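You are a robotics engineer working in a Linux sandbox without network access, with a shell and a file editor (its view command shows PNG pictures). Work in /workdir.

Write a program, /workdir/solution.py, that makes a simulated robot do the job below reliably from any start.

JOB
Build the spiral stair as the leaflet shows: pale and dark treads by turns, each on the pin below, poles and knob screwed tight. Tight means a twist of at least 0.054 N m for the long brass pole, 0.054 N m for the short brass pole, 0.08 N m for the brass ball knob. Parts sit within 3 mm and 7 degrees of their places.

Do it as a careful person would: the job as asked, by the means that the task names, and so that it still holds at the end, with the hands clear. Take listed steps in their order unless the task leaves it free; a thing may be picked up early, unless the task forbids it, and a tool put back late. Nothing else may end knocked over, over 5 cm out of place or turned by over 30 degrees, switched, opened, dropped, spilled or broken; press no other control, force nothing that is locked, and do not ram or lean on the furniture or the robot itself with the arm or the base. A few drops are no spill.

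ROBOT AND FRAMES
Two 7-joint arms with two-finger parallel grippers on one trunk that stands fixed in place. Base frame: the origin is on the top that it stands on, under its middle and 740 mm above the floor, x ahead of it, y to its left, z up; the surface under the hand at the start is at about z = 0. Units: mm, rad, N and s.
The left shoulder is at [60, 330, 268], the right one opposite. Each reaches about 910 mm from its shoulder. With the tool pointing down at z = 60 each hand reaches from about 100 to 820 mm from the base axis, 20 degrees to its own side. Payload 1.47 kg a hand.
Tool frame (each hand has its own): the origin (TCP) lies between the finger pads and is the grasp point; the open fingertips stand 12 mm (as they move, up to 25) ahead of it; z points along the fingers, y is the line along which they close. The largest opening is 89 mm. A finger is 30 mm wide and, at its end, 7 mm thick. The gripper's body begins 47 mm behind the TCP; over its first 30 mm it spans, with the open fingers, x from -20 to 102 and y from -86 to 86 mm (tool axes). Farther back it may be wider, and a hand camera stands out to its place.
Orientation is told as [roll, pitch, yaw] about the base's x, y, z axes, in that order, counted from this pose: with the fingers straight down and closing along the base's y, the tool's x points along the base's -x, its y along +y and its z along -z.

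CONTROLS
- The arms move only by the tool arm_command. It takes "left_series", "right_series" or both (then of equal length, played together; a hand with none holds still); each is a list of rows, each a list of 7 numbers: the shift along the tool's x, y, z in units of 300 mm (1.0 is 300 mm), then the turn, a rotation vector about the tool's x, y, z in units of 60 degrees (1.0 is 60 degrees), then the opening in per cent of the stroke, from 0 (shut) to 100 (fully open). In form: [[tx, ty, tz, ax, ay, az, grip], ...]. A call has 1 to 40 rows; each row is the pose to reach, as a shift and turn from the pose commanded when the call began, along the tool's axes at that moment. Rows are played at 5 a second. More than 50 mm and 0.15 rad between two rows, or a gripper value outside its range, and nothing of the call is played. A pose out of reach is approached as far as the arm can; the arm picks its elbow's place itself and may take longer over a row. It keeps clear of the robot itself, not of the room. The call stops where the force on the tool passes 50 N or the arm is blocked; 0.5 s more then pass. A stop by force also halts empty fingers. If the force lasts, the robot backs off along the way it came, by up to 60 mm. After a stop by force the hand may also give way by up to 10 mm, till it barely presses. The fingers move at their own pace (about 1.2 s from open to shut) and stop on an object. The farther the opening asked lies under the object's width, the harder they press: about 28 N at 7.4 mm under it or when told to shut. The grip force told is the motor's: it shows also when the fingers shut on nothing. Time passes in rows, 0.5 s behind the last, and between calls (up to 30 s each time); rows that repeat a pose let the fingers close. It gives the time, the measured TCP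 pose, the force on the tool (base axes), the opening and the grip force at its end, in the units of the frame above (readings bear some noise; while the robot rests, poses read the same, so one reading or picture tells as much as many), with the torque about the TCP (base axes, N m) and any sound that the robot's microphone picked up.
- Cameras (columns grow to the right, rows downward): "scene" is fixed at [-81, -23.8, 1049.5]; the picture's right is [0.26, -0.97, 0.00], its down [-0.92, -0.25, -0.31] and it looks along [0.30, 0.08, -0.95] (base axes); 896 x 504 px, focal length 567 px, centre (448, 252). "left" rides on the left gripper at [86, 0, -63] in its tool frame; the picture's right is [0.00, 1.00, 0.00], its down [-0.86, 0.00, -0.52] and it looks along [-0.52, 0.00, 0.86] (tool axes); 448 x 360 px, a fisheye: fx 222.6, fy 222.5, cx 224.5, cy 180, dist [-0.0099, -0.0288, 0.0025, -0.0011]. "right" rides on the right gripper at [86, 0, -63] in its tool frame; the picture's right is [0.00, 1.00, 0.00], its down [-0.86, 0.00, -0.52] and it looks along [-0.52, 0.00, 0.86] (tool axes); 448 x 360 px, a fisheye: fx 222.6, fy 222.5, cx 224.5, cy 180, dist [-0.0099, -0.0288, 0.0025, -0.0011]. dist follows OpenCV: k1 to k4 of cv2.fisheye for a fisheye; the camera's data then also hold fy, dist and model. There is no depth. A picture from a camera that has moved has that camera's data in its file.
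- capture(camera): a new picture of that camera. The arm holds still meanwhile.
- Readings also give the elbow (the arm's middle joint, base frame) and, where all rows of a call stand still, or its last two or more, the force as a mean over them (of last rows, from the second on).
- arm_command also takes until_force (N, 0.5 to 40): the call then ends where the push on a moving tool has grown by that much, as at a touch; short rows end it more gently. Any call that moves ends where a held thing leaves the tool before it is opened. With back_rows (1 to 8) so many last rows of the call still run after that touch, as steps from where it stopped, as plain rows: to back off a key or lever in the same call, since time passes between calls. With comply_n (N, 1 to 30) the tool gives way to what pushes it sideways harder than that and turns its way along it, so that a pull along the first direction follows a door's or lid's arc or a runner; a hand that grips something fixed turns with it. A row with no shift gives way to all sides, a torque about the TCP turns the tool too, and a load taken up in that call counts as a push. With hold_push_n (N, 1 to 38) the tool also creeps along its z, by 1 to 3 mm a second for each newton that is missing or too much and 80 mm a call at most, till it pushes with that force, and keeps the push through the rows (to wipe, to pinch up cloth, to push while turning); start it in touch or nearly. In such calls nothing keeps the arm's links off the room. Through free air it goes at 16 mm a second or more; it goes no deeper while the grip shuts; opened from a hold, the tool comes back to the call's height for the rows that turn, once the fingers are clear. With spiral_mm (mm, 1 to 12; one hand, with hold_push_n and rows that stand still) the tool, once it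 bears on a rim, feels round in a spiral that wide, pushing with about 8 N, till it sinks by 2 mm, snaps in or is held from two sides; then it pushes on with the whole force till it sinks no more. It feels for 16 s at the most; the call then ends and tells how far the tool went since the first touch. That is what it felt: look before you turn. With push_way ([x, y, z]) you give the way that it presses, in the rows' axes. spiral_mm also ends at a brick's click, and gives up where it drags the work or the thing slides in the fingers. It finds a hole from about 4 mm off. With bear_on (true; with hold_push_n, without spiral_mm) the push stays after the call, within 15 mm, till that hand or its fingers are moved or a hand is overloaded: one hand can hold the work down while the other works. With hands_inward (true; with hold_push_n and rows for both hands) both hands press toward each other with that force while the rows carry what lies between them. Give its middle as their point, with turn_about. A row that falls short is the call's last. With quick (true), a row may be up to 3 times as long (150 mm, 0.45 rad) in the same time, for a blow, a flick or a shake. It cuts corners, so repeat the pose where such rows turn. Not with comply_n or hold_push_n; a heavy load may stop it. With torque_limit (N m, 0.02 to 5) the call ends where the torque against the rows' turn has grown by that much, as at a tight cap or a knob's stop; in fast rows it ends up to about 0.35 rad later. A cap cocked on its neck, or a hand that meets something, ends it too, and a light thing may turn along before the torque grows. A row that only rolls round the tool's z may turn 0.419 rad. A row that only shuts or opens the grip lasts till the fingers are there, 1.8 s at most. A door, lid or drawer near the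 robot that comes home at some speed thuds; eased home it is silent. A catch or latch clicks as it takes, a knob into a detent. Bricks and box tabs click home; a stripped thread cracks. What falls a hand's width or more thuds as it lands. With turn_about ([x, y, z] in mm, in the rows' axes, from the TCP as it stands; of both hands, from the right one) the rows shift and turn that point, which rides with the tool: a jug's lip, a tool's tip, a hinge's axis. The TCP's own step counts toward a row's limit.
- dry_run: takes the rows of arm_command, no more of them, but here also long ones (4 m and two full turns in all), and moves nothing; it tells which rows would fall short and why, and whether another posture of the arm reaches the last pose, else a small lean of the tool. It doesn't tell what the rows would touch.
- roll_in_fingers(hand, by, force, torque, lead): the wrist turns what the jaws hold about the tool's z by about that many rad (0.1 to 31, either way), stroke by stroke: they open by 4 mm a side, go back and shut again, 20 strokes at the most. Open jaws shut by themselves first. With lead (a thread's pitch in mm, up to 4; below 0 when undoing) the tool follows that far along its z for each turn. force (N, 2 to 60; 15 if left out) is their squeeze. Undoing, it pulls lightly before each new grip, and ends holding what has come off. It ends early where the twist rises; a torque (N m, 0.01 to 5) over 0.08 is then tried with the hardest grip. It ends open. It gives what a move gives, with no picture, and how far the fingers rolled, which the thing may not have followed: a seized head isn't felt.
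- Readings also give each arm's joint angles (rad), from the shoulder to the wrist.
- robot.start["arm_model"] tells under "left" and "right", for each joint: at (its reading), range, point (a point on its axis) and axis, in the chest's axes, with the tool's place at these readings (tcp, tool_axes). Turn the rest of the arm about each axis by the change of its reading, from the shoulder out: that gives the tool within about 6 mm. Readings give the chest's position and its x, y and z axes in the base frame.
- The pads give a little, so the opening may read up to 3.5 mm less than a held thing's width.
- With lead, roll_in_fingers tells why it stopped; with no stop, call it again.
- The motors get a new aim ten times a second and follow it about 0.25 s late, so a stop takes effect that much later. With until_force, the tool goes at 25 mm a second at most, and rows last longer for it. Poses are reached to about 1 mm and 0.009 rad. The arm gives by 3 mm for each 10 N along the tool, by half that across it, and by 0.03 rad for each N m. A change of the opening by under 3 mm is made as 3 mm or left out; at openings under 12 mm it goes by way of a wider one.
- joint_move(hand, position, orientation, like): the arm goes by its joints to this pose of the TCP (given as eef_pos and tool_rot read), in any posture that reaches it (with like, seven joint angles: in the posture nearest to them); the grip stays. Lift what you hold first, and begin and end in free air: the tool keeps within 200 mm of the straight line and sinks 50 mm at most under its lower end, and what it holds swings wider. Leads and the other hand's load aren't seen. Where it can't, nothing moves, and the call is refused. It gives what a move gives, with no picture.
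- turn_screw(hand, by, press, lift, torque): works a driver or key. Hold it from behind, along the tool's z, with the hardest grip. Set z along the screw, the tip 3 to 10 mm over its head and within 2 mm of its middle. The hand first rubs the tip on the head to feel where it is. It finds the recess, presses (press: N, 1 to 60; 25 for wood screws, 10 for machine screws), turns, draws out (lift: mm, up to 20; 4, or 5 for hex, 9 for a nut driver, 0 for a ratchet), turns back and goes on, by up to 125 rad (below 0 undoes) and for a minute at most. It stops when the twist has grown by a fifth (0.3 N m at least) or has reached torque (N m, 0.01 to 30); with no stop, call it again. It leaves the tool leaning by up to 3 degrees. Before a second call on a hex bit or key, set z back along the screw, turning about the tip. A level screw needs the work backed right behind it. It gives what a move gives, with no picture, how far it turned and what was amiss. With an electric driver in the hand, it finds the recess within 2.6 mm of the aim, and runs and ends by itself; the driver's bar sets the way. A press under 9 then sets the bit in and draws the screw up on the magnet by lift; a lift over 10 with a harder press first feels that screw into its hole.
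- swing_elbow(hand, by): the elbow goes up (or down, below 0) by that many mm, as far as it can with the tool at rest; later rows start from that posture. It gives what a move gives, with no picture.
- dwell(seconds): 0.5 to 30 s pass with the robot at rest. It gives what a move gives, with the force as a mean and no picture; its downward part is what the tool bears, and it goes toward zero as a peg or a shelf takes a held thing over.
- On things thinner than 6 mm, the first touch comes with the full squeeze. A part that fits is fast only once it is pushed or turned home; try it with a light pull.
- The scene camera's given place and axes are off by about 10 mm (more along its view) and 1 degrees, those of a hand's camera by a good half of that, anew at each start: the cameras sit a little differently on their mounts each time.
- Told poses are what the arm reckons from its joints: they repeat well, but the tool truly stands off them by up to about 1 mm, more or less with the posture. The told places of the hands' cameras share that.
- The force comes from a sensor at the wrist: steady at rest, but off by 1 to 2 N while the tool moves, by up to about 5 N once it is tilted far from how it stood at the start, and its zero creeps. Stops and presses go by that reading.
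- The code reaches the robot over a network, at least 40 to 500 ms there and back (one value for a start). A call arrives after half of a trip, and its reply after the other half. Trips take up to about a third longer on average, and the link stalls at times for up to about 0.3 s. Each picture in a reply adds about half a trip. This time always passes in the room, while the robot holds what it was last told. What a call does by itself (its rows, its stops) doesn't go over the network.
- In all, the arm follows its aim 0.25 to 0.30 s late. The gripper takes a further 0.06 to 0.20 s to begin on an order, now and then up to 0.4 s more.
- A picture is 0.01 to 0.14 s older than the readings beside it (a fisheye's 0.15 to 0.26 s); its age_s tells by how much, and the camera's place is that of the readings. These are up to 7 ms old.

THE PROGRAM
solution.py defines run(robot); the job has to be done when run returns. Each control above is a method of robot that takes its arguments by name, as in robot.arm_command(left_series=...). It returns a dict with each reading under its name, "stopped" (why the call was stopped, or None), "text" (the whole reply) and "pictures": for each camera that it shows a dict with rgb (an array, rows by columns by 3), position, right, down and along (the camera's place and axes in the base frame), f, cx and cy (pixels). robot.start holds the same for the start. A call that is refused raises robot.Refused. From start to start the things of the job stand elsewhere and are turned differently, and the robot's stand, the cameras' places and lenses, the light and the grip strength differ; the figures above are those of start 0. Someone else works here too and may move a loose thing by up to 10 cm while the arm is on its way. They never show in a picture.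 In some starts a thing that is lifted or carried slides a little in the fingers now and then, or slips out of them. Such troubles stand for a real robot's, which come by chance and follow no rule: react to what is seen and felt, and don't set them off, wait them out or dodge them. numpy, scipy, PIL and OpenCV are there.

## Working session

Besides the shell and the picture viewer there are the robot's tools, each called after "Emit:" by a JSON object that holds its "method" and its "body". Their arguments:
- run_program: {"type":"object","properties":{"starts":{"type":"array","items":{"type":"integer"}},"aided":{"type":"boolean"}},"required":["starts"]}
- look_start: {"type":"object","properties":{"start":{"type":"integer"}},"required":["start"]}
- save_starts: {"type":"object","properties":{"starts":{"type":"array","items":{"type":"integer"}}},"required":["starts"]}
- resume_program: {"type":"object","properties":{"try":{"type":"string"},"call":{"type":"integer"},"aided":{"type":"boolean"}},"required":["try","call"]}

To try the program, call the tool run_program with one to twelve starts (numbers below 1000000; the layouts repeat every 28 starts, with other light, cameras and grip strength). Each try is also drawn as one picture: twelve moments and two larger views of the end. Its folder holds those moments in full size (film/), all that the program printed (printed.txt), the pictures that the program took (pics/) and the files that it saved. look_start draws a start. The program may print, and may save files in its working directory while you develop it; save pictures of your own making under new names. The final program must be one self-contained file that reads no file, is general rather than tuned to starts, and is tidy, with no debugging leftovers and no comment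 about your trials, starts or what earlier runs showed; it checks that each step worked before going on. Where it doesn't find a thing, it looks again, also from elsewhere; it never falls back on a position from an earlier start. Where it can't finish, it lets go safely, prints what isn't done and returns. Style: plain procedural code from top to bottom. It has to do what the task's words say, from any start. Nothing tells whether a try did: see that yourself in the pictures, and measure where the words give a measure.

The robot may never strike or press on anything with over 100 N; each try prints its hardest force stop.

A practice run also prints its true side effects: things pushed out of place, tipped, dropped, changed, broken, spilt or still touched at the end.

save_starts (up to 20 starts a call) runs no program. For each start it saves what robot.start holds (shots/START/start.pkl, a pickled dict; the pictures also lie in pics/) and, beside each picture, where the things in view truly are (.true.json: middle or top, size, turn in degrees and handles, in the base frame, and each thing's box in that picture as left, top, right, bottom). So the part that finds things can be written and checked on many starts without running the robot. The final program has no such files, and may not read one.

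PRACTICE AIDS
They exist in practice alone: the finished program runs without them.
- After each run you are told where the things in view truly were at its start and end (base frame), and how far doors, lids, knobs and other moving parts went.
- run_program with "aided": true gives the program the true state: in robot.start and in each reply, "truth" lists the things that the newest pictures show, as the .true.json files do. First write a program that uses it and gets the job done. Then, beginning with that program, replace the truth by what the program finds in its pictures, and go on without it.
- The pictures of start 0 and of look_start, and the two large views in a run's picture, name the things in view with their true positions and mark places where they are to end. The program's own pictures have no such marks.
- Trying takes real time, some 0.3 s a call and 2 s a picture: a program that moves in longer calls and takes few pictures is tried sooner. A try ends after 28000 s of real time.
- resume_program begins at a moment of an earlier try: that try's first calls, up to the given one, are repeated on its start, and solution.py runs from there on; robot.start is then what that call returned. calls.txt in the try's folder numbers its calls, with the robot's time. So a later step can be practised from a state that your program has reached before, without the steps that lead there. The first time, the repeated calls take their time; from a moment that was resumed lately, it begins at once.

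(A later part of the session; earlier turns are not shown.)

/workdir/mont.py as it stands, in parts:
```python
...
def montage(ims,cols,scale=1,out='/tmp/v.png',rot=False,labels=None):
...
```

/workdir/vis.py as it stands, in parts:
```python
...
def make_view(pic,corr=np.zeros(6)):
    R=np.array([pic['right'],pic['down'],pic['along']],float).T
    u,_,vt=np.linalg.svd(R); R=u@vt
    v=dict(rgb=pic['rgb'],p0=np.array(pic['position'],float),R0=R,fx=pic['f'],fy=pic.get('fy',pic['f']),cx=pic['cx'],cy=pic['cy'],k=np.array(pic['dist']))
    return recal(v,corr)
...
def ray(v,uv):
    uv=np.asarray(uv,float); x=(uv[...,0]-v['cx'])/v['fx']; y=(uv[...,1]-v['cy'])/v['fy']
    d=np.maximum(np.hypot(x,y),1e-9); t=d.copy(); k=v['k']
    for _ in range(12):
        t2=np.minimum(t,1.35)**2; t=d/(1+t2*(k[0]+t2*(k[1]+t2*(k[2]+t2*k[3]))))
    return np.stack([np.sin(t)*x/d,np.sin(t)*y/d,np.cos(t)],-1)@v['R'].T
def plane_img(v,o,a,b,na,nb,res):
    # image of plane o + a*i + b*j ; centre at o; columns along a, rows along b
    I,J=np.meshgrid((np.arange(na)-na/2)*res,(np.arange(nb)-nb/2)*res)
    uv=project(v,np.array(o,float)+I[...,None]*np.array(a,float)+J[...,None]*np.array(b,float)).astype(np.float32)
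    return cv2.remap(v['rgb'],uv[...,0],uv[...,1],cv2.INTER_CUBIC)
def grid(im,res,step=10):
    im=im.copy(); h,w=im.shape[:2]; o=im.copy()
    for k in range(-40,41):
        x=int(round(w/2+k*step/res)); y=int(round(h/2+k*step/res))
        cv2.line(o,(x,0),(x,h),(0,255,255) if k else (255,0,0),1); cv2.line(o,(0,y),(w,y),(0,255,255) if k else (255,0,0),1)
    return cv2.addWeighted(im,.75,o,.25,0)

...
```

```bash
cd /workdir; ls; wc -l *.py
```

```text
cal1.py
cal2.py
cal3.py
exp_head.py
kin.py
mont.py
pics
runs
shapes.py
shots
solution.py
start0
truthall.py
vis.py
   15 cal1.py
   15 cal2.py
   36 cal3.py
   64 exp_head.py
   28 kin.py
   10 mont.py
   51 shapes.py
   81 solution.py
   17 truthall.py
  109 vis.py
  426 total
```

```bash
cd /workdir; cat vis.py shapes.py kin.py exp_head.py mont.py truthall.py
```

```text
import numpy as np, cv2
from scipy.spatial.transform import Rotation as Rot
from scipy.optimize import least_squares
from scipy.ndimage import map_coordinates
def rv(w): return Rot.from_rotvec(w).as_matrix()
def make_view(pic,corr=np.zeros(6)):
    R=np.array([pic['right'],pic['down'],pic['along']],float).T
    u,_,vt=np.linalg.svd(R); R=u@vt
    v=dict(rgb=pic['rgb'],p0=np.array(pic['position'],float),R0=R,fx=pic['f'],fy=pic.get('fy',pic['f']),cx=pic['cx'],cy=pic['cy'],k=np.array(pic['dist']))
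    return recal(v,corr)
def recal(v,corr):
    v=dict(v); v['p']=v['p0']+v['R0']@corr[:3]; v['R']=v['R0']@rv(corr[3:6]); return v
def project(v,P):
    X=(np.asarray(P,float)-v['p'])@v['R']
    r=np.maximum(np.hypot(X[...,0],X[...,1]),1e-9); t=np.arctan2(r,X[...,2]); t2=np.minimum(t,1.35)**2; k=v['k']
    s=t*(1+t2*(k[0]+t2*(k[1]+t2*(k[2]+t2*k[3]))))/r
    return np.stack([v['fx']*s*X[...,0]+v['cx'],v['fy']*s*X[...,1]+v['cy']],-1)
def ray(v,uv):
    uv=np.asarray(uv,float); x=(uv[...,0]-v['cx'])/v['fx']; y=(uv[...,1]-v['cy'])/v['fy']
    d=np.maximum(np.hypot(x,y),1e-9); t=d.copy(); k=v['k']
    for _ in range(12):
        t2=np.minimum(t,1.35)**2; t=d/(1+t2*(k[0]+t2*(k[1]+t2*(k[2]+t2*k[3]))))
    return np.stack([np.sin(t)*x/d,np.sin(t)*y/d,np.cos(t)],-1)@v['R'].T
def plane_img(v,o,a,b,na,nb,res):
    # image of plane o + a*i + b*j ; centre at o; columns along a, rows along b
    I,J=np.meshgrid((np.arange(na)-na/2)*res,(np.arange(nb)-nb/2)*res)
    uv=project(v,np.array(o,float)+I[...,None]*np.array(a,float)+J[...,None]*np.array(b,float)).astype(np.float32)
    return cv2.remap(v['rgb'],uv[...,0],uv[...,1],cv2.INTER_CUBIC)
def grid(im,res,step=10):
    im=im.copy(); h,w=im.shape[:2]; o=im.copy()
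    for k in range(-40,41):
        x=int(round(w/2+k*step/res)); y=int(round(h/2+k*step/res))
        cv2.line(o,(x,0),(x,h),(0,255,255) if k else (255,0,0),1); cv2.line(o,(0,y),(w,y),(0,255,255) if k else (255,0,0),1)
    return cv2.addWeighted(im,.75,o,.25,0)

# ---- solids
def circ(x,y,r,n,a0=0,a1=2*np.pi,end=False):
    a=np.linspace(a0,a1,n,endpoint=end); return np.c_[x+r*np.cos(a),y+r*np.sin(a)]
def outline(model,eye,step=2.0):
    """edge samples (points,tangents,tags) as seen from eye (model frame); counts fixed by each solid's n"""
    P,T,G=[],[],[]
    def add(p,t,g):
        P.append(p); T.append(np.broadcast_to(t,p.shape)); G.extend([g]*len(p))
    def line(a,b,n,g):
        a=np.array(a,float); b=np.array(b,float); s=(np.arange(n)+.5)[:,None]/n
        add(a+s*(b-a),(b-a)/np.linalg.norm(b-a),g)
    def ring(x,y,r,z,n,g):
        a=np.arange(n)*2*np.pi/n
        add(np.c_[x+r*np.cos(a),y+r*np.sin(a),np.full(n,z)],np.c_[-np.sin(a),np.cos(a),np.zeros(n)],g)
    for s in model:
        k,name=s[0],s[1]
        if k=='prism':
            poly,z0,z1,ns,corners=s[2:]
            for i,n in enumerate(ns):
                a,b=poly[i],poly[(i+1)%len(poly)]
                if n:
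                    line([*a,z1],[*b,z1],n,name+'.top'); line([*a,z0],[*b,z0],n,name+'.foot')
            for i in corners: line([*poly[i],z0],[*poly[i],z1],2,name+'.side')
        elif k=='cyl':
            x,y,r,z0,z1,ntop,nside,nfoot=s[2:]
            if ntop: ring(x,y,r,z1,ntop,name+'.top')
            if nfoot: ring(x,y,r,z0,nfoot,name+'.foot')
            d=np.hypot(eye[0]-x,eye[1]-y); b=np.arctan2(eye[1]-y,eye[0]-x); h=np.arccos(min(r/d,1))
            if nside:
                for a in (b-h,b+h):
                    c=[x+r*np.cos(a),y+r*np.sin(a)]; line([*c,z0],[*c,z1],nside,name+'.side')
        elif k=='rim':
            x,y,r,z,n=s[2:]; ring(x,y,r,z,n,name+'.rim')
        elif k=='ball':
            x,y,z,r,n=s[2:]; c=np.array([x,y,z]); e=eye-c; d=np.linalg.norm(e); e=e/d
            u=np.cross(e,[0.01,0.02,1]); u/=np.linalg.norm(u); w=np.cross(e,u); a=np.arange(n)[:,None]*2*np.pi/n
            add(c+e*r*r/d+r*np.sqrt(1-(r/d)**2)*(np.cos(a)*u+np.sin(a)*w),-np.sin(a)*u+np.cos(a)*w,name+'.ball')
    return np.vstack(P),np.vstack(T),np.array(G)
def hidden(model,P,eye,grow=-0.12):
    D=eye-P; hid=np.zeros(len(P),bool)
    for s in model:
        if s[0]=='ball':
            c=np.array(s[2:5]); t=np.clip(((c-P)*D).sum(1)/(D*D).sum(1),0,1)
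            hid|=np.linalg.norm(P+t[:,None]*D-c,axis=1)<s[5]+grow; continue
        if s[0]=='rim': continue
        z0,z1=(s[3],s[4]) if s[0]=='prism' else (s[5],s[6])
        dz=np.where(abs(D[:,2])<1e-9,1e-9,D[:,2]); ta=(z0-grow-P[:,2])/dz; tb=(z1+grow-P[:,2])/dz
        lo=np.maximum(np.minimum(ta,tb),0); hi=np.minimum(np.maximum(ta,tb),1)
        if s[0]=='cyl':
            q=P[:,:2]-np.array(s[2:4]); t=np.clip(-(q*D[:,:2]).sum(1)/np.maximum((D[:,:2]**2).sum(1),1e-9),lo,np.maximum(hi,lo))
            hid|=(lo<hi)&(np.linalg.norm(q+t[:,None]*D[:,:2],axis=1)<s[4]+grow)
        else:
            poly=np.array(s[2]); e=np.roll(poly,-1,0)-poly; n=np.c_[e[:,1],-e[:,0]]/np.linalg.norm(e,axis=1)[:,None]
            gap=(n*poly).sum(1)+grow-P[:,:2]@n.T; rate=D[:,:2]@n.T; rate=np.where(abs(rate)<1e-9,1e-9,rate); t=gap/rate
            hid|=np.maximum(lo,np.where(rate<0,t,0).max(1))<np.minimum(hi,np.where(rate>0,t,1).min(1))
    return hid
MIX=np.array([[.3,.4,.2],[1.5,-1.5,0],[.5,.5,-1.]],np.float32)
def feat(v):
    if 'f' not in v: v['f']=v['rgb'].astype(np.float32)@MIX.T
    return v['f']
def match(v,uv,nrm,reach):
    f=feat(v); s=np.arange(-reach-1,reach+1.01,0.5); tan=np.c_[-nrm[:,1],nrm[:,0]]
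    prof=0
    for o in (-0.8,0,0.8):
        q=(uv[:,None]+s[None,:,None]*nrm[:,None]+o*tan[:,None]).astype(np.float32)
        prof=prof+cv2.remap(f,q[...,0],q[...,1],cv2.INTER_CUBIC)/3
    g=np.linalg.norm(prof[:,2:]-prof[:,:-2],axis=2); s=s[1:-1]
    peak=(g[:,1:-1]>=g[:,2:])&(g[:,1:-1]>g[:,:-2])
    sc=np.where(peak,g[:,1:-1],0)*np.exp(-.5*(s[1:-1]/(0.8*reach))**2)
    j=sc.argmax(1)+1; i=np.arange(len(uv)); a,b,c=g[i,j-1],g[i,j],g[i,j+1]
    off=s[j]+0.25*(a-c)/np.minimum(a-2*b+c,-1e-6)
    return off,np.where(sc.max(1)>0,b,0)
def inview(v,uv):
    return (uv[:,0]>4)&(uv[:,0]<443)&(uv[:,1]>4)&(uv[:,1]<300)&(np.hypot(uv[:,0]-v['cx'],uv[:,1]-v['cy'])<222)
from vis import *
D=dict(S=80.,h1=16.,rb=12.,hb=28.,rs=3.,hs=38.,rp=58.,ap=120.,rq=4.,rpin=2.,hpin=34.,
  Ro=68.,a0=-9.,a1=39.,w=12.,t=6.,H=17.,rh=12.,rbore=6.5,rhole=2.7,rpost=4.,pinr=2.,pinh=23.,balr=63.,bala=9.,balw=1.3,ballr=2.5,ballz=62.5)
def pol(r,a): return r*np.cos(np.radians(a)),r*np.sin(np.radians(a))
def plinth(d):
    S=d['S']; x,y=pol(d['rp'],d['ap'])
    return [('prism','slab',np.array([[-S,-S],[S,-S],[S,S],[-S,S]]),0,d['h1'],[30]*4,[]),
     ('cyl','boss',0,0,d['rb'],d['h1'],d['hb'],36,4,36),('cyl','stud',0,0,d['rs'],d['hb'],d['hs'],10,4,0),
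     ('cyl','post',x,y,d['rq'],d['h1'],d['hb'],14,4,14),('cyl','pin',x,y,d['rpin'],d['hb'],d['hpin'],8,2,0)]
def tread(d):
    arc=[pol(d['Ro'],a) for a in np.linspace(d['a0'],d['a1'],9)]
    poly=np.array([pol(d['w'],15-104)]+arc+[pol(d['w'],15+104)])
    x,y=pol(d['rp'],30); bx,by=pol(d['balr'],d['bala'])
    return [('prism','plate',poly,0,d['t'],[24]+[3]*8+[24,0],[1,9]),
     ('cyl','hub',0,0,d['rh'],0,d['H'],36,5,36),('rim','bore',0,0,d['rbore'],d['H'],24),('rim','hole',d['rp'],0,d['rhole'],d['t'],12),
     ('cyl','post',x,y,d['rpost'],d['t'],d['H'],0,4,0),('cyl','pin',x,y,d['pinr'],d['H'],d['pinh'],8,2,0),
     ('cyl','rod',bx,by,d['balw'],d['t'],d['ballz'],0,14,0),('ball','bead',bx,by,d['ballz'],d['ballr'],12)]
def bundle(obs,x,free,build,reaches=(6,4,3,2,1.5,1.5),verbose=True,prior=None):
    """obs: list; build(x,o)->(view,model,R,p,extra_mask_fn)"""
    x=dict(x)
    def pack(z):
        y=dict(x); y.update(zip(free,z)); return y
    def geo(y,o):
        v,m,R,p=build(y,o); eye=(v['p']-p)@R; P,T,G=outline(m,eye); return v,m,R,p,eye,P,T,G
    for reach in reaches:
        M=[]
        for o in obs:
            v,m,R,p,eye,P,T,G=geo(x,o); W=P@R.T+p; uv=project(v,W); t=project(v,W+0.1*T@R.T)-uv
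            L=np.linalg.norm(t,axis=1); n=np.c_[t[:,1],-t[:,0]]/L[:,None]
            ok=~hidden(m,P,eye)&inview(v,uv)&(L>0.03)
            if 'mask' in o: ok&=o['mask'](W,uv,G)
            off,g=match(v,uv,n,reach); ok&=g>6
            M.append((ok,(uv+off[:,None]*n)[ok],n[ok],np.minimum(g[ok]/30,1)**.5,G[ok]))
        def res(z):
            y=pack(z); out=[]
            for o,(ok,q,n,w,_) in zip(obs,M):
                v,m,R,p,eye,P,T,G=geo(y,o); out.append(w*((project(v,P[ok]@R.T+p)-q)*n).sum(1))
            if prior: out.append(prior(y))
            return np.concatenate(out)
        r=least_squares(res,[x[k] for k in free],loss='cauchy',f_scale=max(reach/5,0.3),x_scale='jac',max_nfev=8,diff_step=None)
        x=pack(r.x)
    if verbose: print('n',len(r.fun),'med',np.median(abs(r.fun)).round(3),{k:round(float(x[k]),4 if abs(x[k])<.1 else 2) for k in free})
    return x,M
def overlay(v,m,R,p,scale=4,pad=12,gam=0.8):
    eye=(v['p']-p)@R; P,T,G=outline(m,eye); uv=project(v,P@R.T+p)[~hidden(m,P,eye)]
    lo=np.maximum(uv.min(0)-pad,0).astype(int); hi=np.minimum(uv.max(0)+pad,[448,360]).astype(int)
    im=(255*(v['rgb'][lo[1]:hi[1],lo[0]:hi[0]]/255.)**gam).astype(np.uint8)
    if scale>20: scale=scale/max(im.shape[:2])
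    im=cv2.resize(im,None,fx=scale,fy=scale,interpolation=cv2.INTER_CUBIC)
    for q in (uv-lo+.5)*scale-.5: cv2.circle(im,tuple(np.round(q*4).astype(int)),4,(255,0,255),-1,cv2.LINE_AA,2)
    return im[::-1,::-1]
import numpy as np
from scipy.spatial.transform import Rotation as Rot
R0=np.diag([-1.,1.,-1.])
def rot(r,p,y): return Rot.from_euler('xyz',[r,p,y]).as_matrix()@R0
def axis_turn(a,t):
    K=np.array([[0,-a[2],a[1]],[a[2],0,-a[0]],[-a[1],a[0],0]]); return np.eye(3)+np.sin(t)*K+(1-np.cos(t))*K@K
def arm_of(start,h):
    m=start['arm_model'][h]; c=np.array(start['chest position']); ax=np.array(m['axis'],float)
    u,_,vt=np.linalg.svd(np.array(m['tool_axes']).T)
    return dict(at=np.array(m['at']),range=np.array(m['range']),point=np.array(m['point'])+c,axis=ax/np.linalg.norm(ax,axis=1)[:,None],tcp=np.array(m['tcp'])+c,R=u@vt,side=1 if h=='right' else -1)
def fk(A,q):
    R=np.eye(3); t=np.zeros(3); pts=[]; axs=[]
    for p,a,d in zip(A['point'],A['axis'],np.asarray(q)-A['at']):
        pts.append(R@p+t); axs.append(R@a); Q=axis_turn(a,d); t=t+R@(p-Q@p); R=R@Q
    return R@A['tcp']+t,R@A['R'],np.array(pts),np.array(axs)
def ik(A,p,R,q,free=(0,1,3,4,5,6)):
    q=np.array(q,float); free=list(free)
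    for _ in range(40):
        p1,R1,pts,axs=fk(A,q); e=np.r_[(p-p1)/300,Rot.from_matrix(R@R1.T).as_rotvec()]
        if np.linalg.norm(e)<1e-4: return q
        J=np.c_[np.cross(axs,p1-pts)/300,axs].T[:,free]
        d=J.T@np.linalg.solve(J@J.T+1e-4*np.eye(6),e); q[free]+=d*min(1,0.5/abs(d).max())
    return None
def posture(A,p,R,q3=0.):
    w=p-R[:,2]*250-A['point'][0]; az=np.arctan2(w[1],w[0]); yaw=np.arctan2(-R[1,0],-R[0,0])
    q=ik(A,np.array(p,float),R,[az*A['side']-q3,0.2,q3,1.8,0,1.2,A['side']*(az-yaw-np.pi)])
    if q is not None: q[6]=(q[6]+np.pi)%(2*np.pi)-np.pi
    return q
import numpy as np
from scipy.spatial.transform import Rotation as Rot
R0=np.diag([-1.,1.,-1.])
def rot(r,p,y): return Rot.from_euler('xyz',[r,p,y]).as_matrix()@R0
def axis_turn(a,t):
    K=np.array([[0,-a[2],a[1]],[a[2],0,-a[0]],[-a[1],a[0],0]]); return np.eye(3)+np.sin(t)*K+(1-np.cos(t))*K@K
def arm_of(start,h):
    m=start['arm_model'][h]; c=np.array(start['chest position']); ax=np.array(m['axis'],float)
    u,_,vt=np.linalg.svd(np.array(m['tool_axes']).T)
    return dict(at=np.array(m['at']),range=np.array(m['range']),point=np.array(m['point'])+c,axis=ax/np.linalg.norm(ax,axis=1)[:,None],tcp=np.array(m['tcp'])+c,R=u@vt,side=1 if h=='right' else -1)
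def fk(A,q):
    R=np.eye(3); t=np.zeros(3); pts=[]; axs=[]
    for p,a,d in zip(A['point'],A['axis'],np.asarray(q)-A['at']):
        pts.append(R@p+t); axs.append(R@a); Q=axis_turn(a,d); t=t+R@(p-Q@p); R=R@Q
    return R@A['tcp']+t,R@A['R'],np.array(pts),np.array(axs)
def ik(A,p,R,q,free=(0,1,3,4,5,6)):
    q=np.array(q,float); free=list(free)
    for _ in range(40):
        p1,R1,pts,axs=fk(A,q); e=np.r_[(p-p1)/300,Rot.from_matrix(R@R1.T).as_rotvec()]
        if np.linalg.norm(e)<1e-4: return q
        J=np.c_[np.cross(axs,p1-pts)/300,axs].T[:,free]
        d=J.T@np.linalg.solve(J@J.T+1e-4*np.eye(6),e); q[free]+=d*min(1,0.5/abs(d).max())
    return None
def posture(A,p,R,q3=0.):
    w=p-R[:,2]*250-A['point'][0]; az=np.arctan2(w[1],w[0]); yaw=np.arctan2(-R[1,0],-R[0,0])
    q=ik(A,np.array(p,float),R,[az*A['side']-q3,0.2,q3,1.8,0,1.2,A['side']*(az-yaw-np.pi)])
    if q is not None: q[6]=(q[6]+np.pi)%(2*np.pi)-np.pi
    return q
import numpy as np, pickle
from scipy.spatial.transform import Rotation as Rot
R0=np.diag([-1.,1.,-1.])
def rot(r,p,y): return Rot.from_euler('xyz',[r,p,y]).as_matrix()@R0
S={}
def upd(r):
    S['r']=r
    return r
def pose(h):
    r=S['r']; return np.array(r[h+'_eef_pos'],float), rot(*r[h+'_tool_rot'])
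def show(h,r,p,R):
    p1,R1=pose(h)
    print(h,np.round(p,1),'err',np.round(p1-p,1),np.round(Rot.from_matrix(R1@R.T).as_rotvec(),3),(r['stopped'] or '')[:40],r[h+'_gripper_width'],'F',r[h+'_ft_force'],r[h+'_moment'])
def move(robot,h,p,R,grip=None,step=40,astep=0.13,hold=0,**kw):
    if grip is not None: S[h+'g']=grip
    grip=S[h+'g']
    p0,Rc=S[h]
    d=Rc.T@(np.array(p,float)-p0); w=Rot.from_matrix(Rc.T@R).as_rotvec()
    n=int(max(1,np.ceil(np.linalg.norm(d)/step),np.ceil(np.linalg.norm(w)/astep)))
    rows=[list(d*k/n/300)+list(w*k/n/(np.pi/3))+[grip] for k in range(1,n+1)]
    rows+=[rows[-1]]*hold
    r=upd(robot.arm_command(**{h+'_series':rows},**kw))
    S[h]=np.array(p,float),R
    show(h,r,p,R)
    if r['stopped']: S[h]=pose(h)
    return r
def extra(r):
    print('  TEXT',[l for l in r['text'].split('\n') if not l.startswith(('left_','right_','chest','time'))])
PICS=[]
def cap(robot,c):
    r=robot.capture(camera=c); PICS.append((c,r['pictures'][c],S['r'],r.get('truth'))); return r
def jm(robot,h,p,rpy,q3=0.):
    like=[float(a) for a in posture(arm_of(START[0],h),np.array(p,float),rot(*rpy),q3)]; print('like',np.round(like,3))
    r=upd(robot.joint_move(hand=h,position=list(p),orientation=list(rpy),**({'like':like} if like else {})))
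    S[h]=np.array(p,float),rot(*rpy); show(h,r,*S[h]); extra(r)
START=[]
import sys,pickle,cv2,numpy as np
def montage(ims,cols,scale=1,out='/tmp/v.png',rot=False,labels=None):
    ims=[cv2.resize(np.ascontiguousarray(i[::-1,::-1] if rot else i),None,fx=scale,fy=scale,interpolation=cv2.INTER_CUBIC) for i in ims]
    h=max(i.shape[0] for i in ims); w=max(i.shape[1] for i in ims)
    M=np.zeros((h*((len(ims)+cols-1)//cols),w*cols,3),np.uint8)
    for k,i in enumerate(ims):
        i=np.ascontiguousarray(i)
        if labels: cv2.putText(i,str(labels[k]),(3,14),0,0.5,(255,255,0),1)
        M[k//cols*h:k//cols*h+i.shape[0],k%cols*w:k%cols*w+i.shape[1]]=i
    cv2.imwrite(out,M[...,::-1])
import json,pickle,numpy as np,sys
def things(i):
    d={}
    for c in ['scene','right','left']:
        for t in json.load(open(f'shots/{i}/pics/000_{c}.true.json'))['things']:
            d[(t['name'],tuple(t['centre']))]=t
    return list(d.values())
if __name__=='__main__':
  for i in range(28):
    s=pickle.load(open(f'shots/{i}/start.pkl','rb'))
    T=things(i)
    p=s['pictures']['scene']
    print(i,'L',s['left_eef_pos'],'R',s['right_eef_pos'],'cam',p['position'],p['f'],len(T))
    for t in T:
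        if 'tread' in t['name'] and t['tilt']==0 and t['foot_top_z'][0]==10: continue
        print('    ',t['name'].split()[0],t['name'].split()[-1],[int(x) for x in t['centre']],t.get('yaw'),t.get('tilt'),end=';')
    print()
```

```bash
cd /workdir; cat cal3.py; tail -20 solution.py; python -c "
import pickle
from mont import *
P=pickle.load(open('runs/014_start6/pics.pkl','rb'))
print(len(P))
for c,p,r,t in P: print(c,p['position'],p['along'])
montage([p['rgb'] for c,p,r,t in P],4,1,rot=True,labels=list(range(len(P))))
"
```

```text
from shapes import *; from mont import *
P=pickle.load(open('runs/006_start6/pics.pkl','rb')); Q=pickle.load(open('runs/005_start6/pics.pkl','rb'))
x=pickle.load(open('/tmp/x2.pkl','rb')); cR=np.array([x['c%d'%i] for i in range(6)])
R0=np.diag([-1.,1.,-1.])
def rot(r,p,y): return Rot.from_euler('xyz',[r,p,y]).as_matrix()@R0
def tp(c,yaw):
    R=rv([0,0,np.radians(yaw)]); return R,np.array([*c,10.])-R@[28,15.4,0]
obs=[]
A=tp([361,-122],-15)
for p in (Q[12][1],Q[13][1],Q[14][1],P[8][1],Q[9][1],Q[10][1]): obs.append(dict(v=make_view(p,cR),R=A[0],p=A[1]))
obs=obs[:4]
for i,(c,y) in ((7,([491,70],93)),(7,([470,-62],42)),(6,([470,-62],42)),(8,([491,70],93)),(4,([470,-62],42)),(4,([491,70],93)),(13,([326,-229],-59)),(14,([326,-229],-59))):
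    B=tp(c,y); obs.append(dict(v=make_view(Q[i][1],cR),R=B[0],p=B[1]))
# held
Rg=rot(0,0,0); Rrel=Rg.T@A[0]; prel=Rg.T@(A[1]-[330.4,-130.5,43.4])
for i in (13,14):
    r=P[i][2]; Rt=rot(*r['right_tool_rot']); obs.append(dict(v=make_view(P[i][1]),R=Rt@Rrel,p=Rt@prel+r['right_eef_pos']+[-3,0,-6],mask=lambda W,uv,G:np.array([not g.startswith(('hub','bore')) for g in G])))
x=dict(D,t=6.,rpost=4.5,bala=10.,rp=57.5,ballr=2.3,ballz=62.7); E=[]
for i,o in enumerate(obs):
    o['i']=i; feat(o['v'])
    for a in 'xyzuvw': x[f'{a}{i}_']=0.
def build(y,o):
    i=o['i']; return o['v'],tread(y),rv([y[f'{a}{i}_'] for a in 'uvw'])@o['R'],o['p']+[y[f'{a}{i}_'] for a in 'xyz']
for o in obs:
    i=o['i']; x,_=bundle([o],x,[f'{a}{i}_' for a in 'xyzw'],build,(8,6,4,3,2),False)
SH=['a0','a1','w','t','H','rh','rbore','rhole','rp','rpost','pinr','pinh','balr','bala','balw','ballr','ballz']
for it in range(4):
    x,_=bundle(obs,x,SH,build,(2,),it==3)
    for o in obs:
        i=o['i']; x,_=bundle([o],x,[f'{a}{i}_' for a in 'xyzuvw'],build,(2,1.5),False,prior=lambda y:np.array([y[f'{a}{i}_']*100 for a in 'uv']))

ims=[overlay(*build(x,obs[i]),450) for i in (12,13)]
z=lambda im,x0,y0,s:cv2.resize((255*(im[y0:y0+s,x0:x0+s]/255.)**.7).astype(np.uint8),(450,450),interpolation=cv2.INTER_CUBIC)[::-1,::-1]
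ims+=[z(P[17][1]['rgb'],20,0,180),z(P[16][1]['rgb'],20,80,100)]
ims+=[z(Q[17][1]['rgb'],170,200,70),z(Q[16][1]['rgb'],190,80,70),z(Q[16][1]['rgb'],190,150,70),z(Q[18][1]['rgb'],130,90,75)]
montage(ims,4)
    r=upd(robot.joint_move(hand=h,position=list(p),orientation=list(rpy),**({'like':like} if like else {})))
    S[h]=np.array(p,float),rot(*rpy); show(h,r,*S[h]); extra(r)
START=[]

def run(robot):
    upd(robot.start); START.append(robot.start)
    for h in ('left','right'): S[h]=pose(h); S[h+'g']=100
    h='right'
    move(robot,h,[440,-100,280],rot(0,-0.9,0)); cap(robot,h)
    move(robot,h,[440,-100,420],rot(0,-0.9,0)); cap(robot,h)
    move(robot,h,[440,-250,350],rot(0,-0.9,-0.5)); cap(robot,h)
    move(robot,h,[440,-250,200],rot(0,0,-0.5)); cap(robot,h)
    for p,r in (([470,-250,130],(0,0,0)),([440,-290,130],(0,0.3,-1.57)),([420,-260,130],(0,-0.4,-1.57)),([400,-260,130],(0,0,-3.0))):
        move(robot,h,p,rot(*r)); cap(robot,h)
    h='left'
    move(robot,h,[410,400,300],rot(0,0,0))
    jm(robot,h,[410,380,250],[0,0,0.9])
    for p,r in (([410,365,190],(0,0,1.57)),([410,320,170],(0,-0.7,1.57)),([370,365,190],(0,-0.3,0.6)),([280,350,190],(0,0,1.57)),([280,360,90],(0,0,1.57)),([275,350,80],(0,-0.3,2.5))):
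        move(robot,h,p,rot(*r)); cap(robot,h)
    pickle.dump(PICS,open('pics.pkl','wb'))
14
right [ 338.1 -100.2  253. ] [ 0.9918 -0.0015 -0.1282]
right [ 337.7 -100.8  393. ] [ 9.917e-01 -7.000e-04 -1.289e-01]
right [ 350.8 -201.6  322.2] [ 0.8705 -0.4766 -0.1234]
right [ 365.6 -209.8  264.1] [ 0.4541 -0.2446 -0.8568]
right [ 384.7 -250.   193.5] [ 0.5201 -0.0036 -0.8541]
right [ 440.3 -226.4  216.8] [ 0.0035 -0.2392 -0.971 ]
right [ 421.2 -156.2  155.6] [-4.000e-04 -8.076e-01 -5.898e-01]
right [ 486.3 -248.   193.4] [-0.5108 -0.0727 -0.8567]
left [409.4 279.  254.1] [ 0.0016  0.5165 -0.8563]
left [409.6 212.8 163.5] [ 0.0026  0.9465 -0.3228]
left [285.2 307.4 224.3] [ 0.623   0.4204 -0.6597]
left [279.4 263.  253.6] [-1.000e-04  5.187e-01 -8.550e-01]
left [279.1 273.1 154. ] [-7.000e-04  5.180e-01 -8.554e-01]
left [355.1 288.5 115.1] [-0.5955  0.4517 -0.6644]
```

View /tmp/v.png

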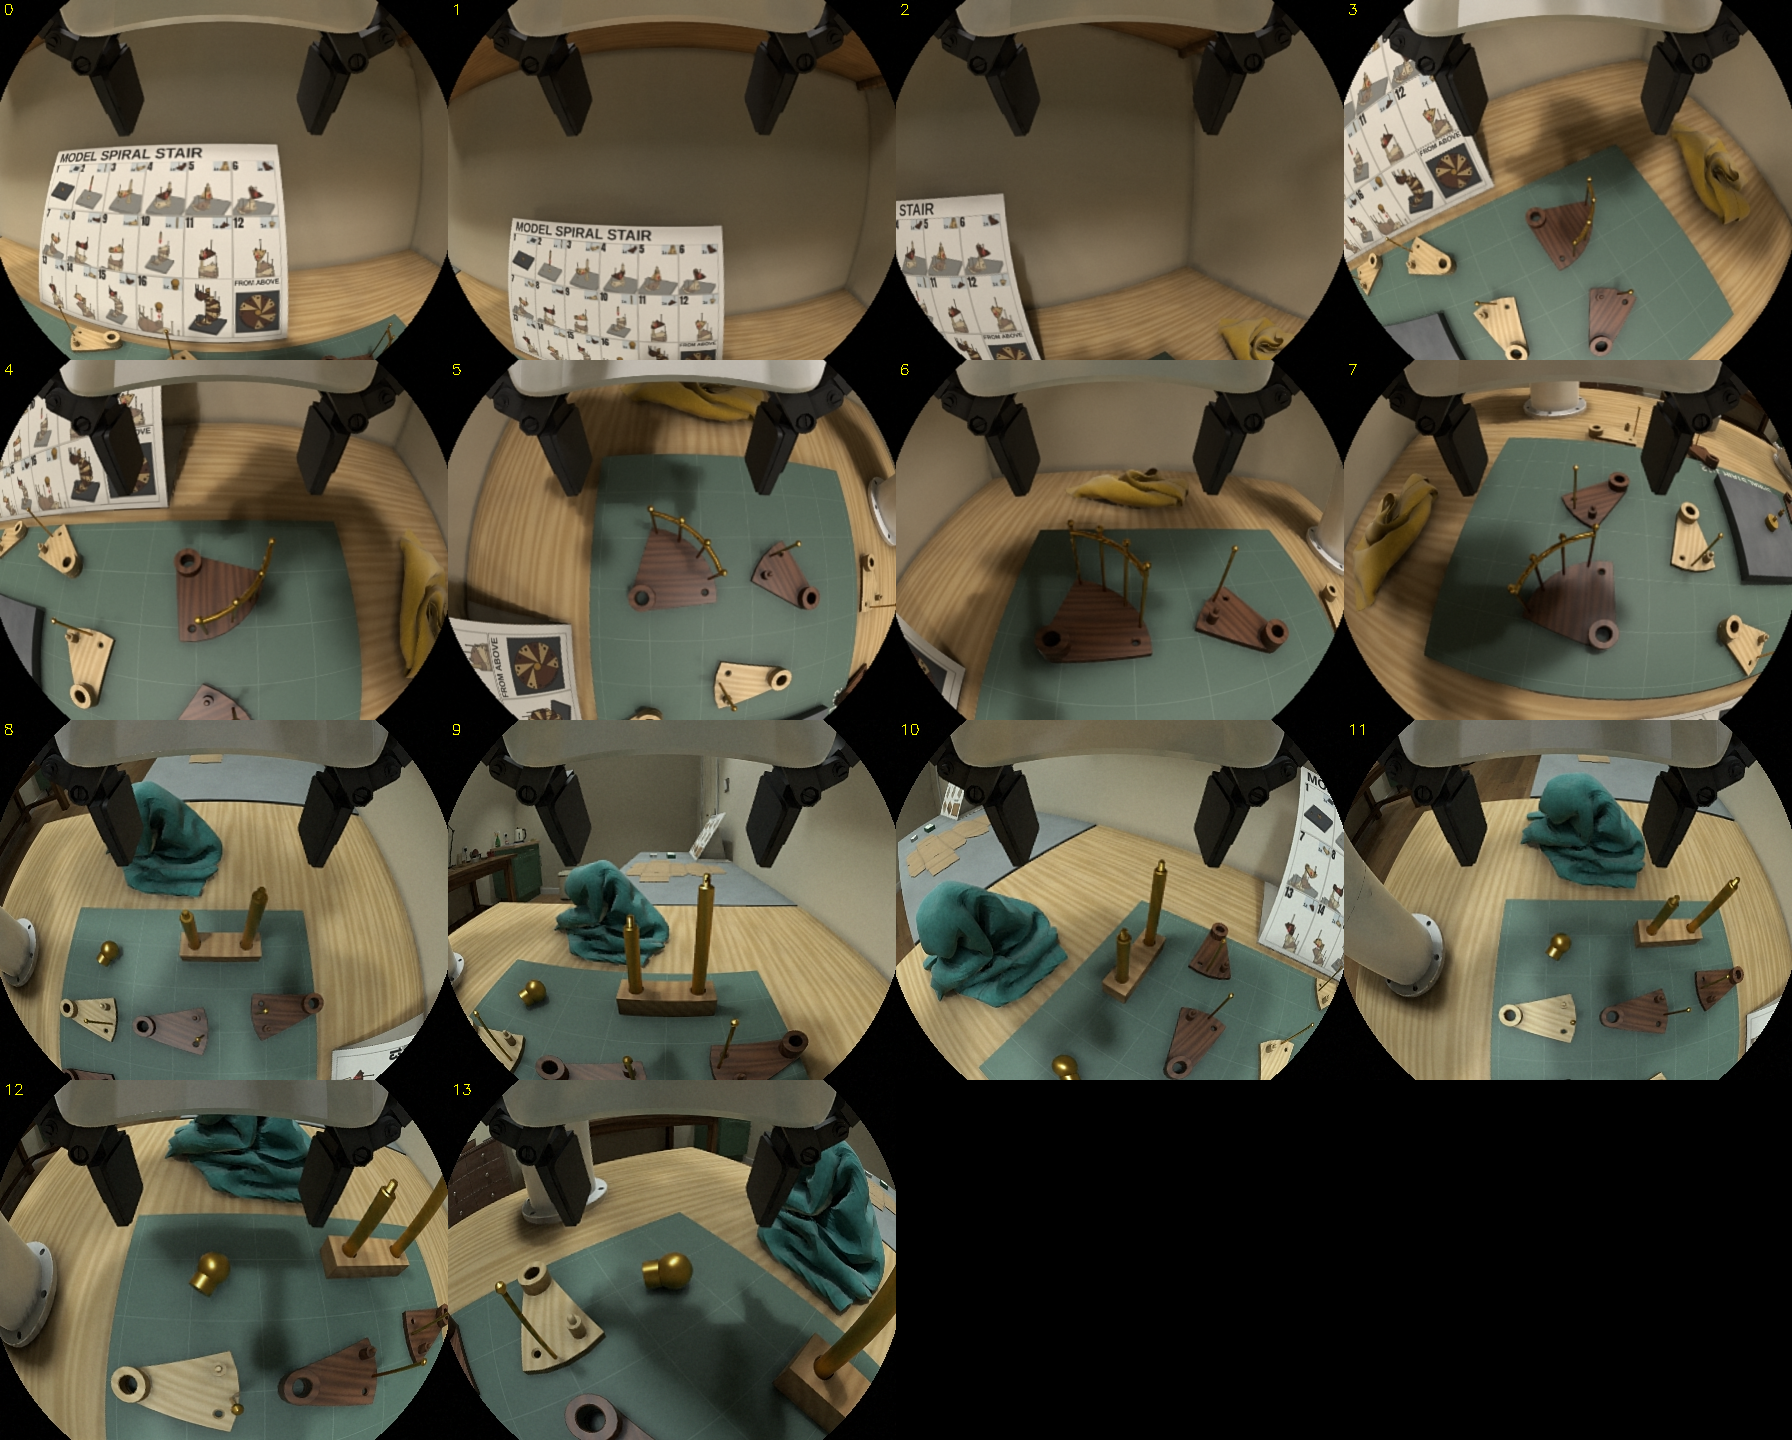

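View /workdir/start0/pics/000_scene.png

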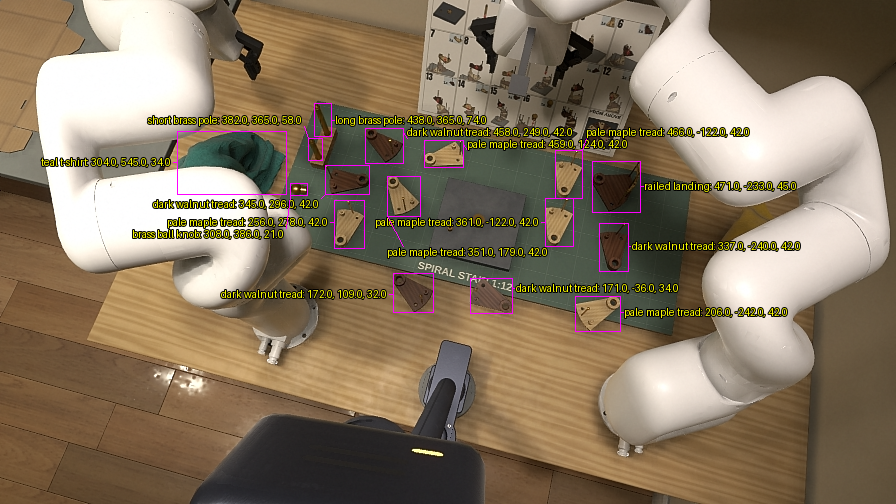

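```bash
cd /workdir; export OMP_NUM_THREADS=1; cat > /tmp/a.py <<'E'
import sys; sys.path.insert(0,'/workdir')
from shapes import *; from mont import *
P=pickle.load(open('runs/014_start6/pics.pkl','rb'))
cR=np.array([-1.2,0.2,-5.2,0.0006,-0.0009,0.0054])
V=[make_view(p[1],cR if p[0]=='right' else np.zeros(6)) for p in P]
def U(k,x,y): return np.array([447-(x-448*(k%4)),359-(y-360*(k//4))])
# wall-table corner
def tri(obs):
    A=0;b=0
    for k,x,y in obs:
        d=ray(V[k],U(k,x,y)); M=np.eye(3)-np.outer(d,d); A=A+M; b=b+M@V[k]['p']
    return np.linalg.solve(A,b)
def onz(k,x,y,z):
    d=ray(V[k],U(k,x,y)); return V[k]['p']+d*(z-V[k]['p'][2])/d[2]
def onx(k,x,y,X):
    d=ray(V[k],U(k,x,y)); return V[k]['p']+d*(X-V[k]['p'][0])/d[0]
c=onz(2,1192,265,0); print('corner',c, onz(3,1643,60,0))
print('shelf at wall',onx(1,672,52,c[0]), onx(2,1130,35,c[0]))
print('leaflet top',tri([(0,277,145),(1,722,226),(2,1003,194)]),tri([(0,57,150),(1,513,218)]))
ims=[]
for k in (3,4,5,6,7):
    ims.append(grid(plane_img(V[k],[440,-252,16],[1,0,0],[0,-1,0],440,440,0.3),0.3))
ims.append(grid(plane_img(V[5],[440,-252,78],[1,0,0],[0,-1,0],440,440,0.3),0.3))
montage(ims,3)
E
python /tmp/a.py
```

```text
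corner [ 727.97561328 -652.20504793    0.        ] [ 728.16778047 -641.20757081    0.        ]
shelf at wall [ 727.97561328 -106.46736015  582.22379792] [ 727.97561328 -441.23107316  586.88435475]
leaflet top [ 691.4732391  -191.30892075  263.83700154] [685.88045966 224.32729983 267.75337252]
```

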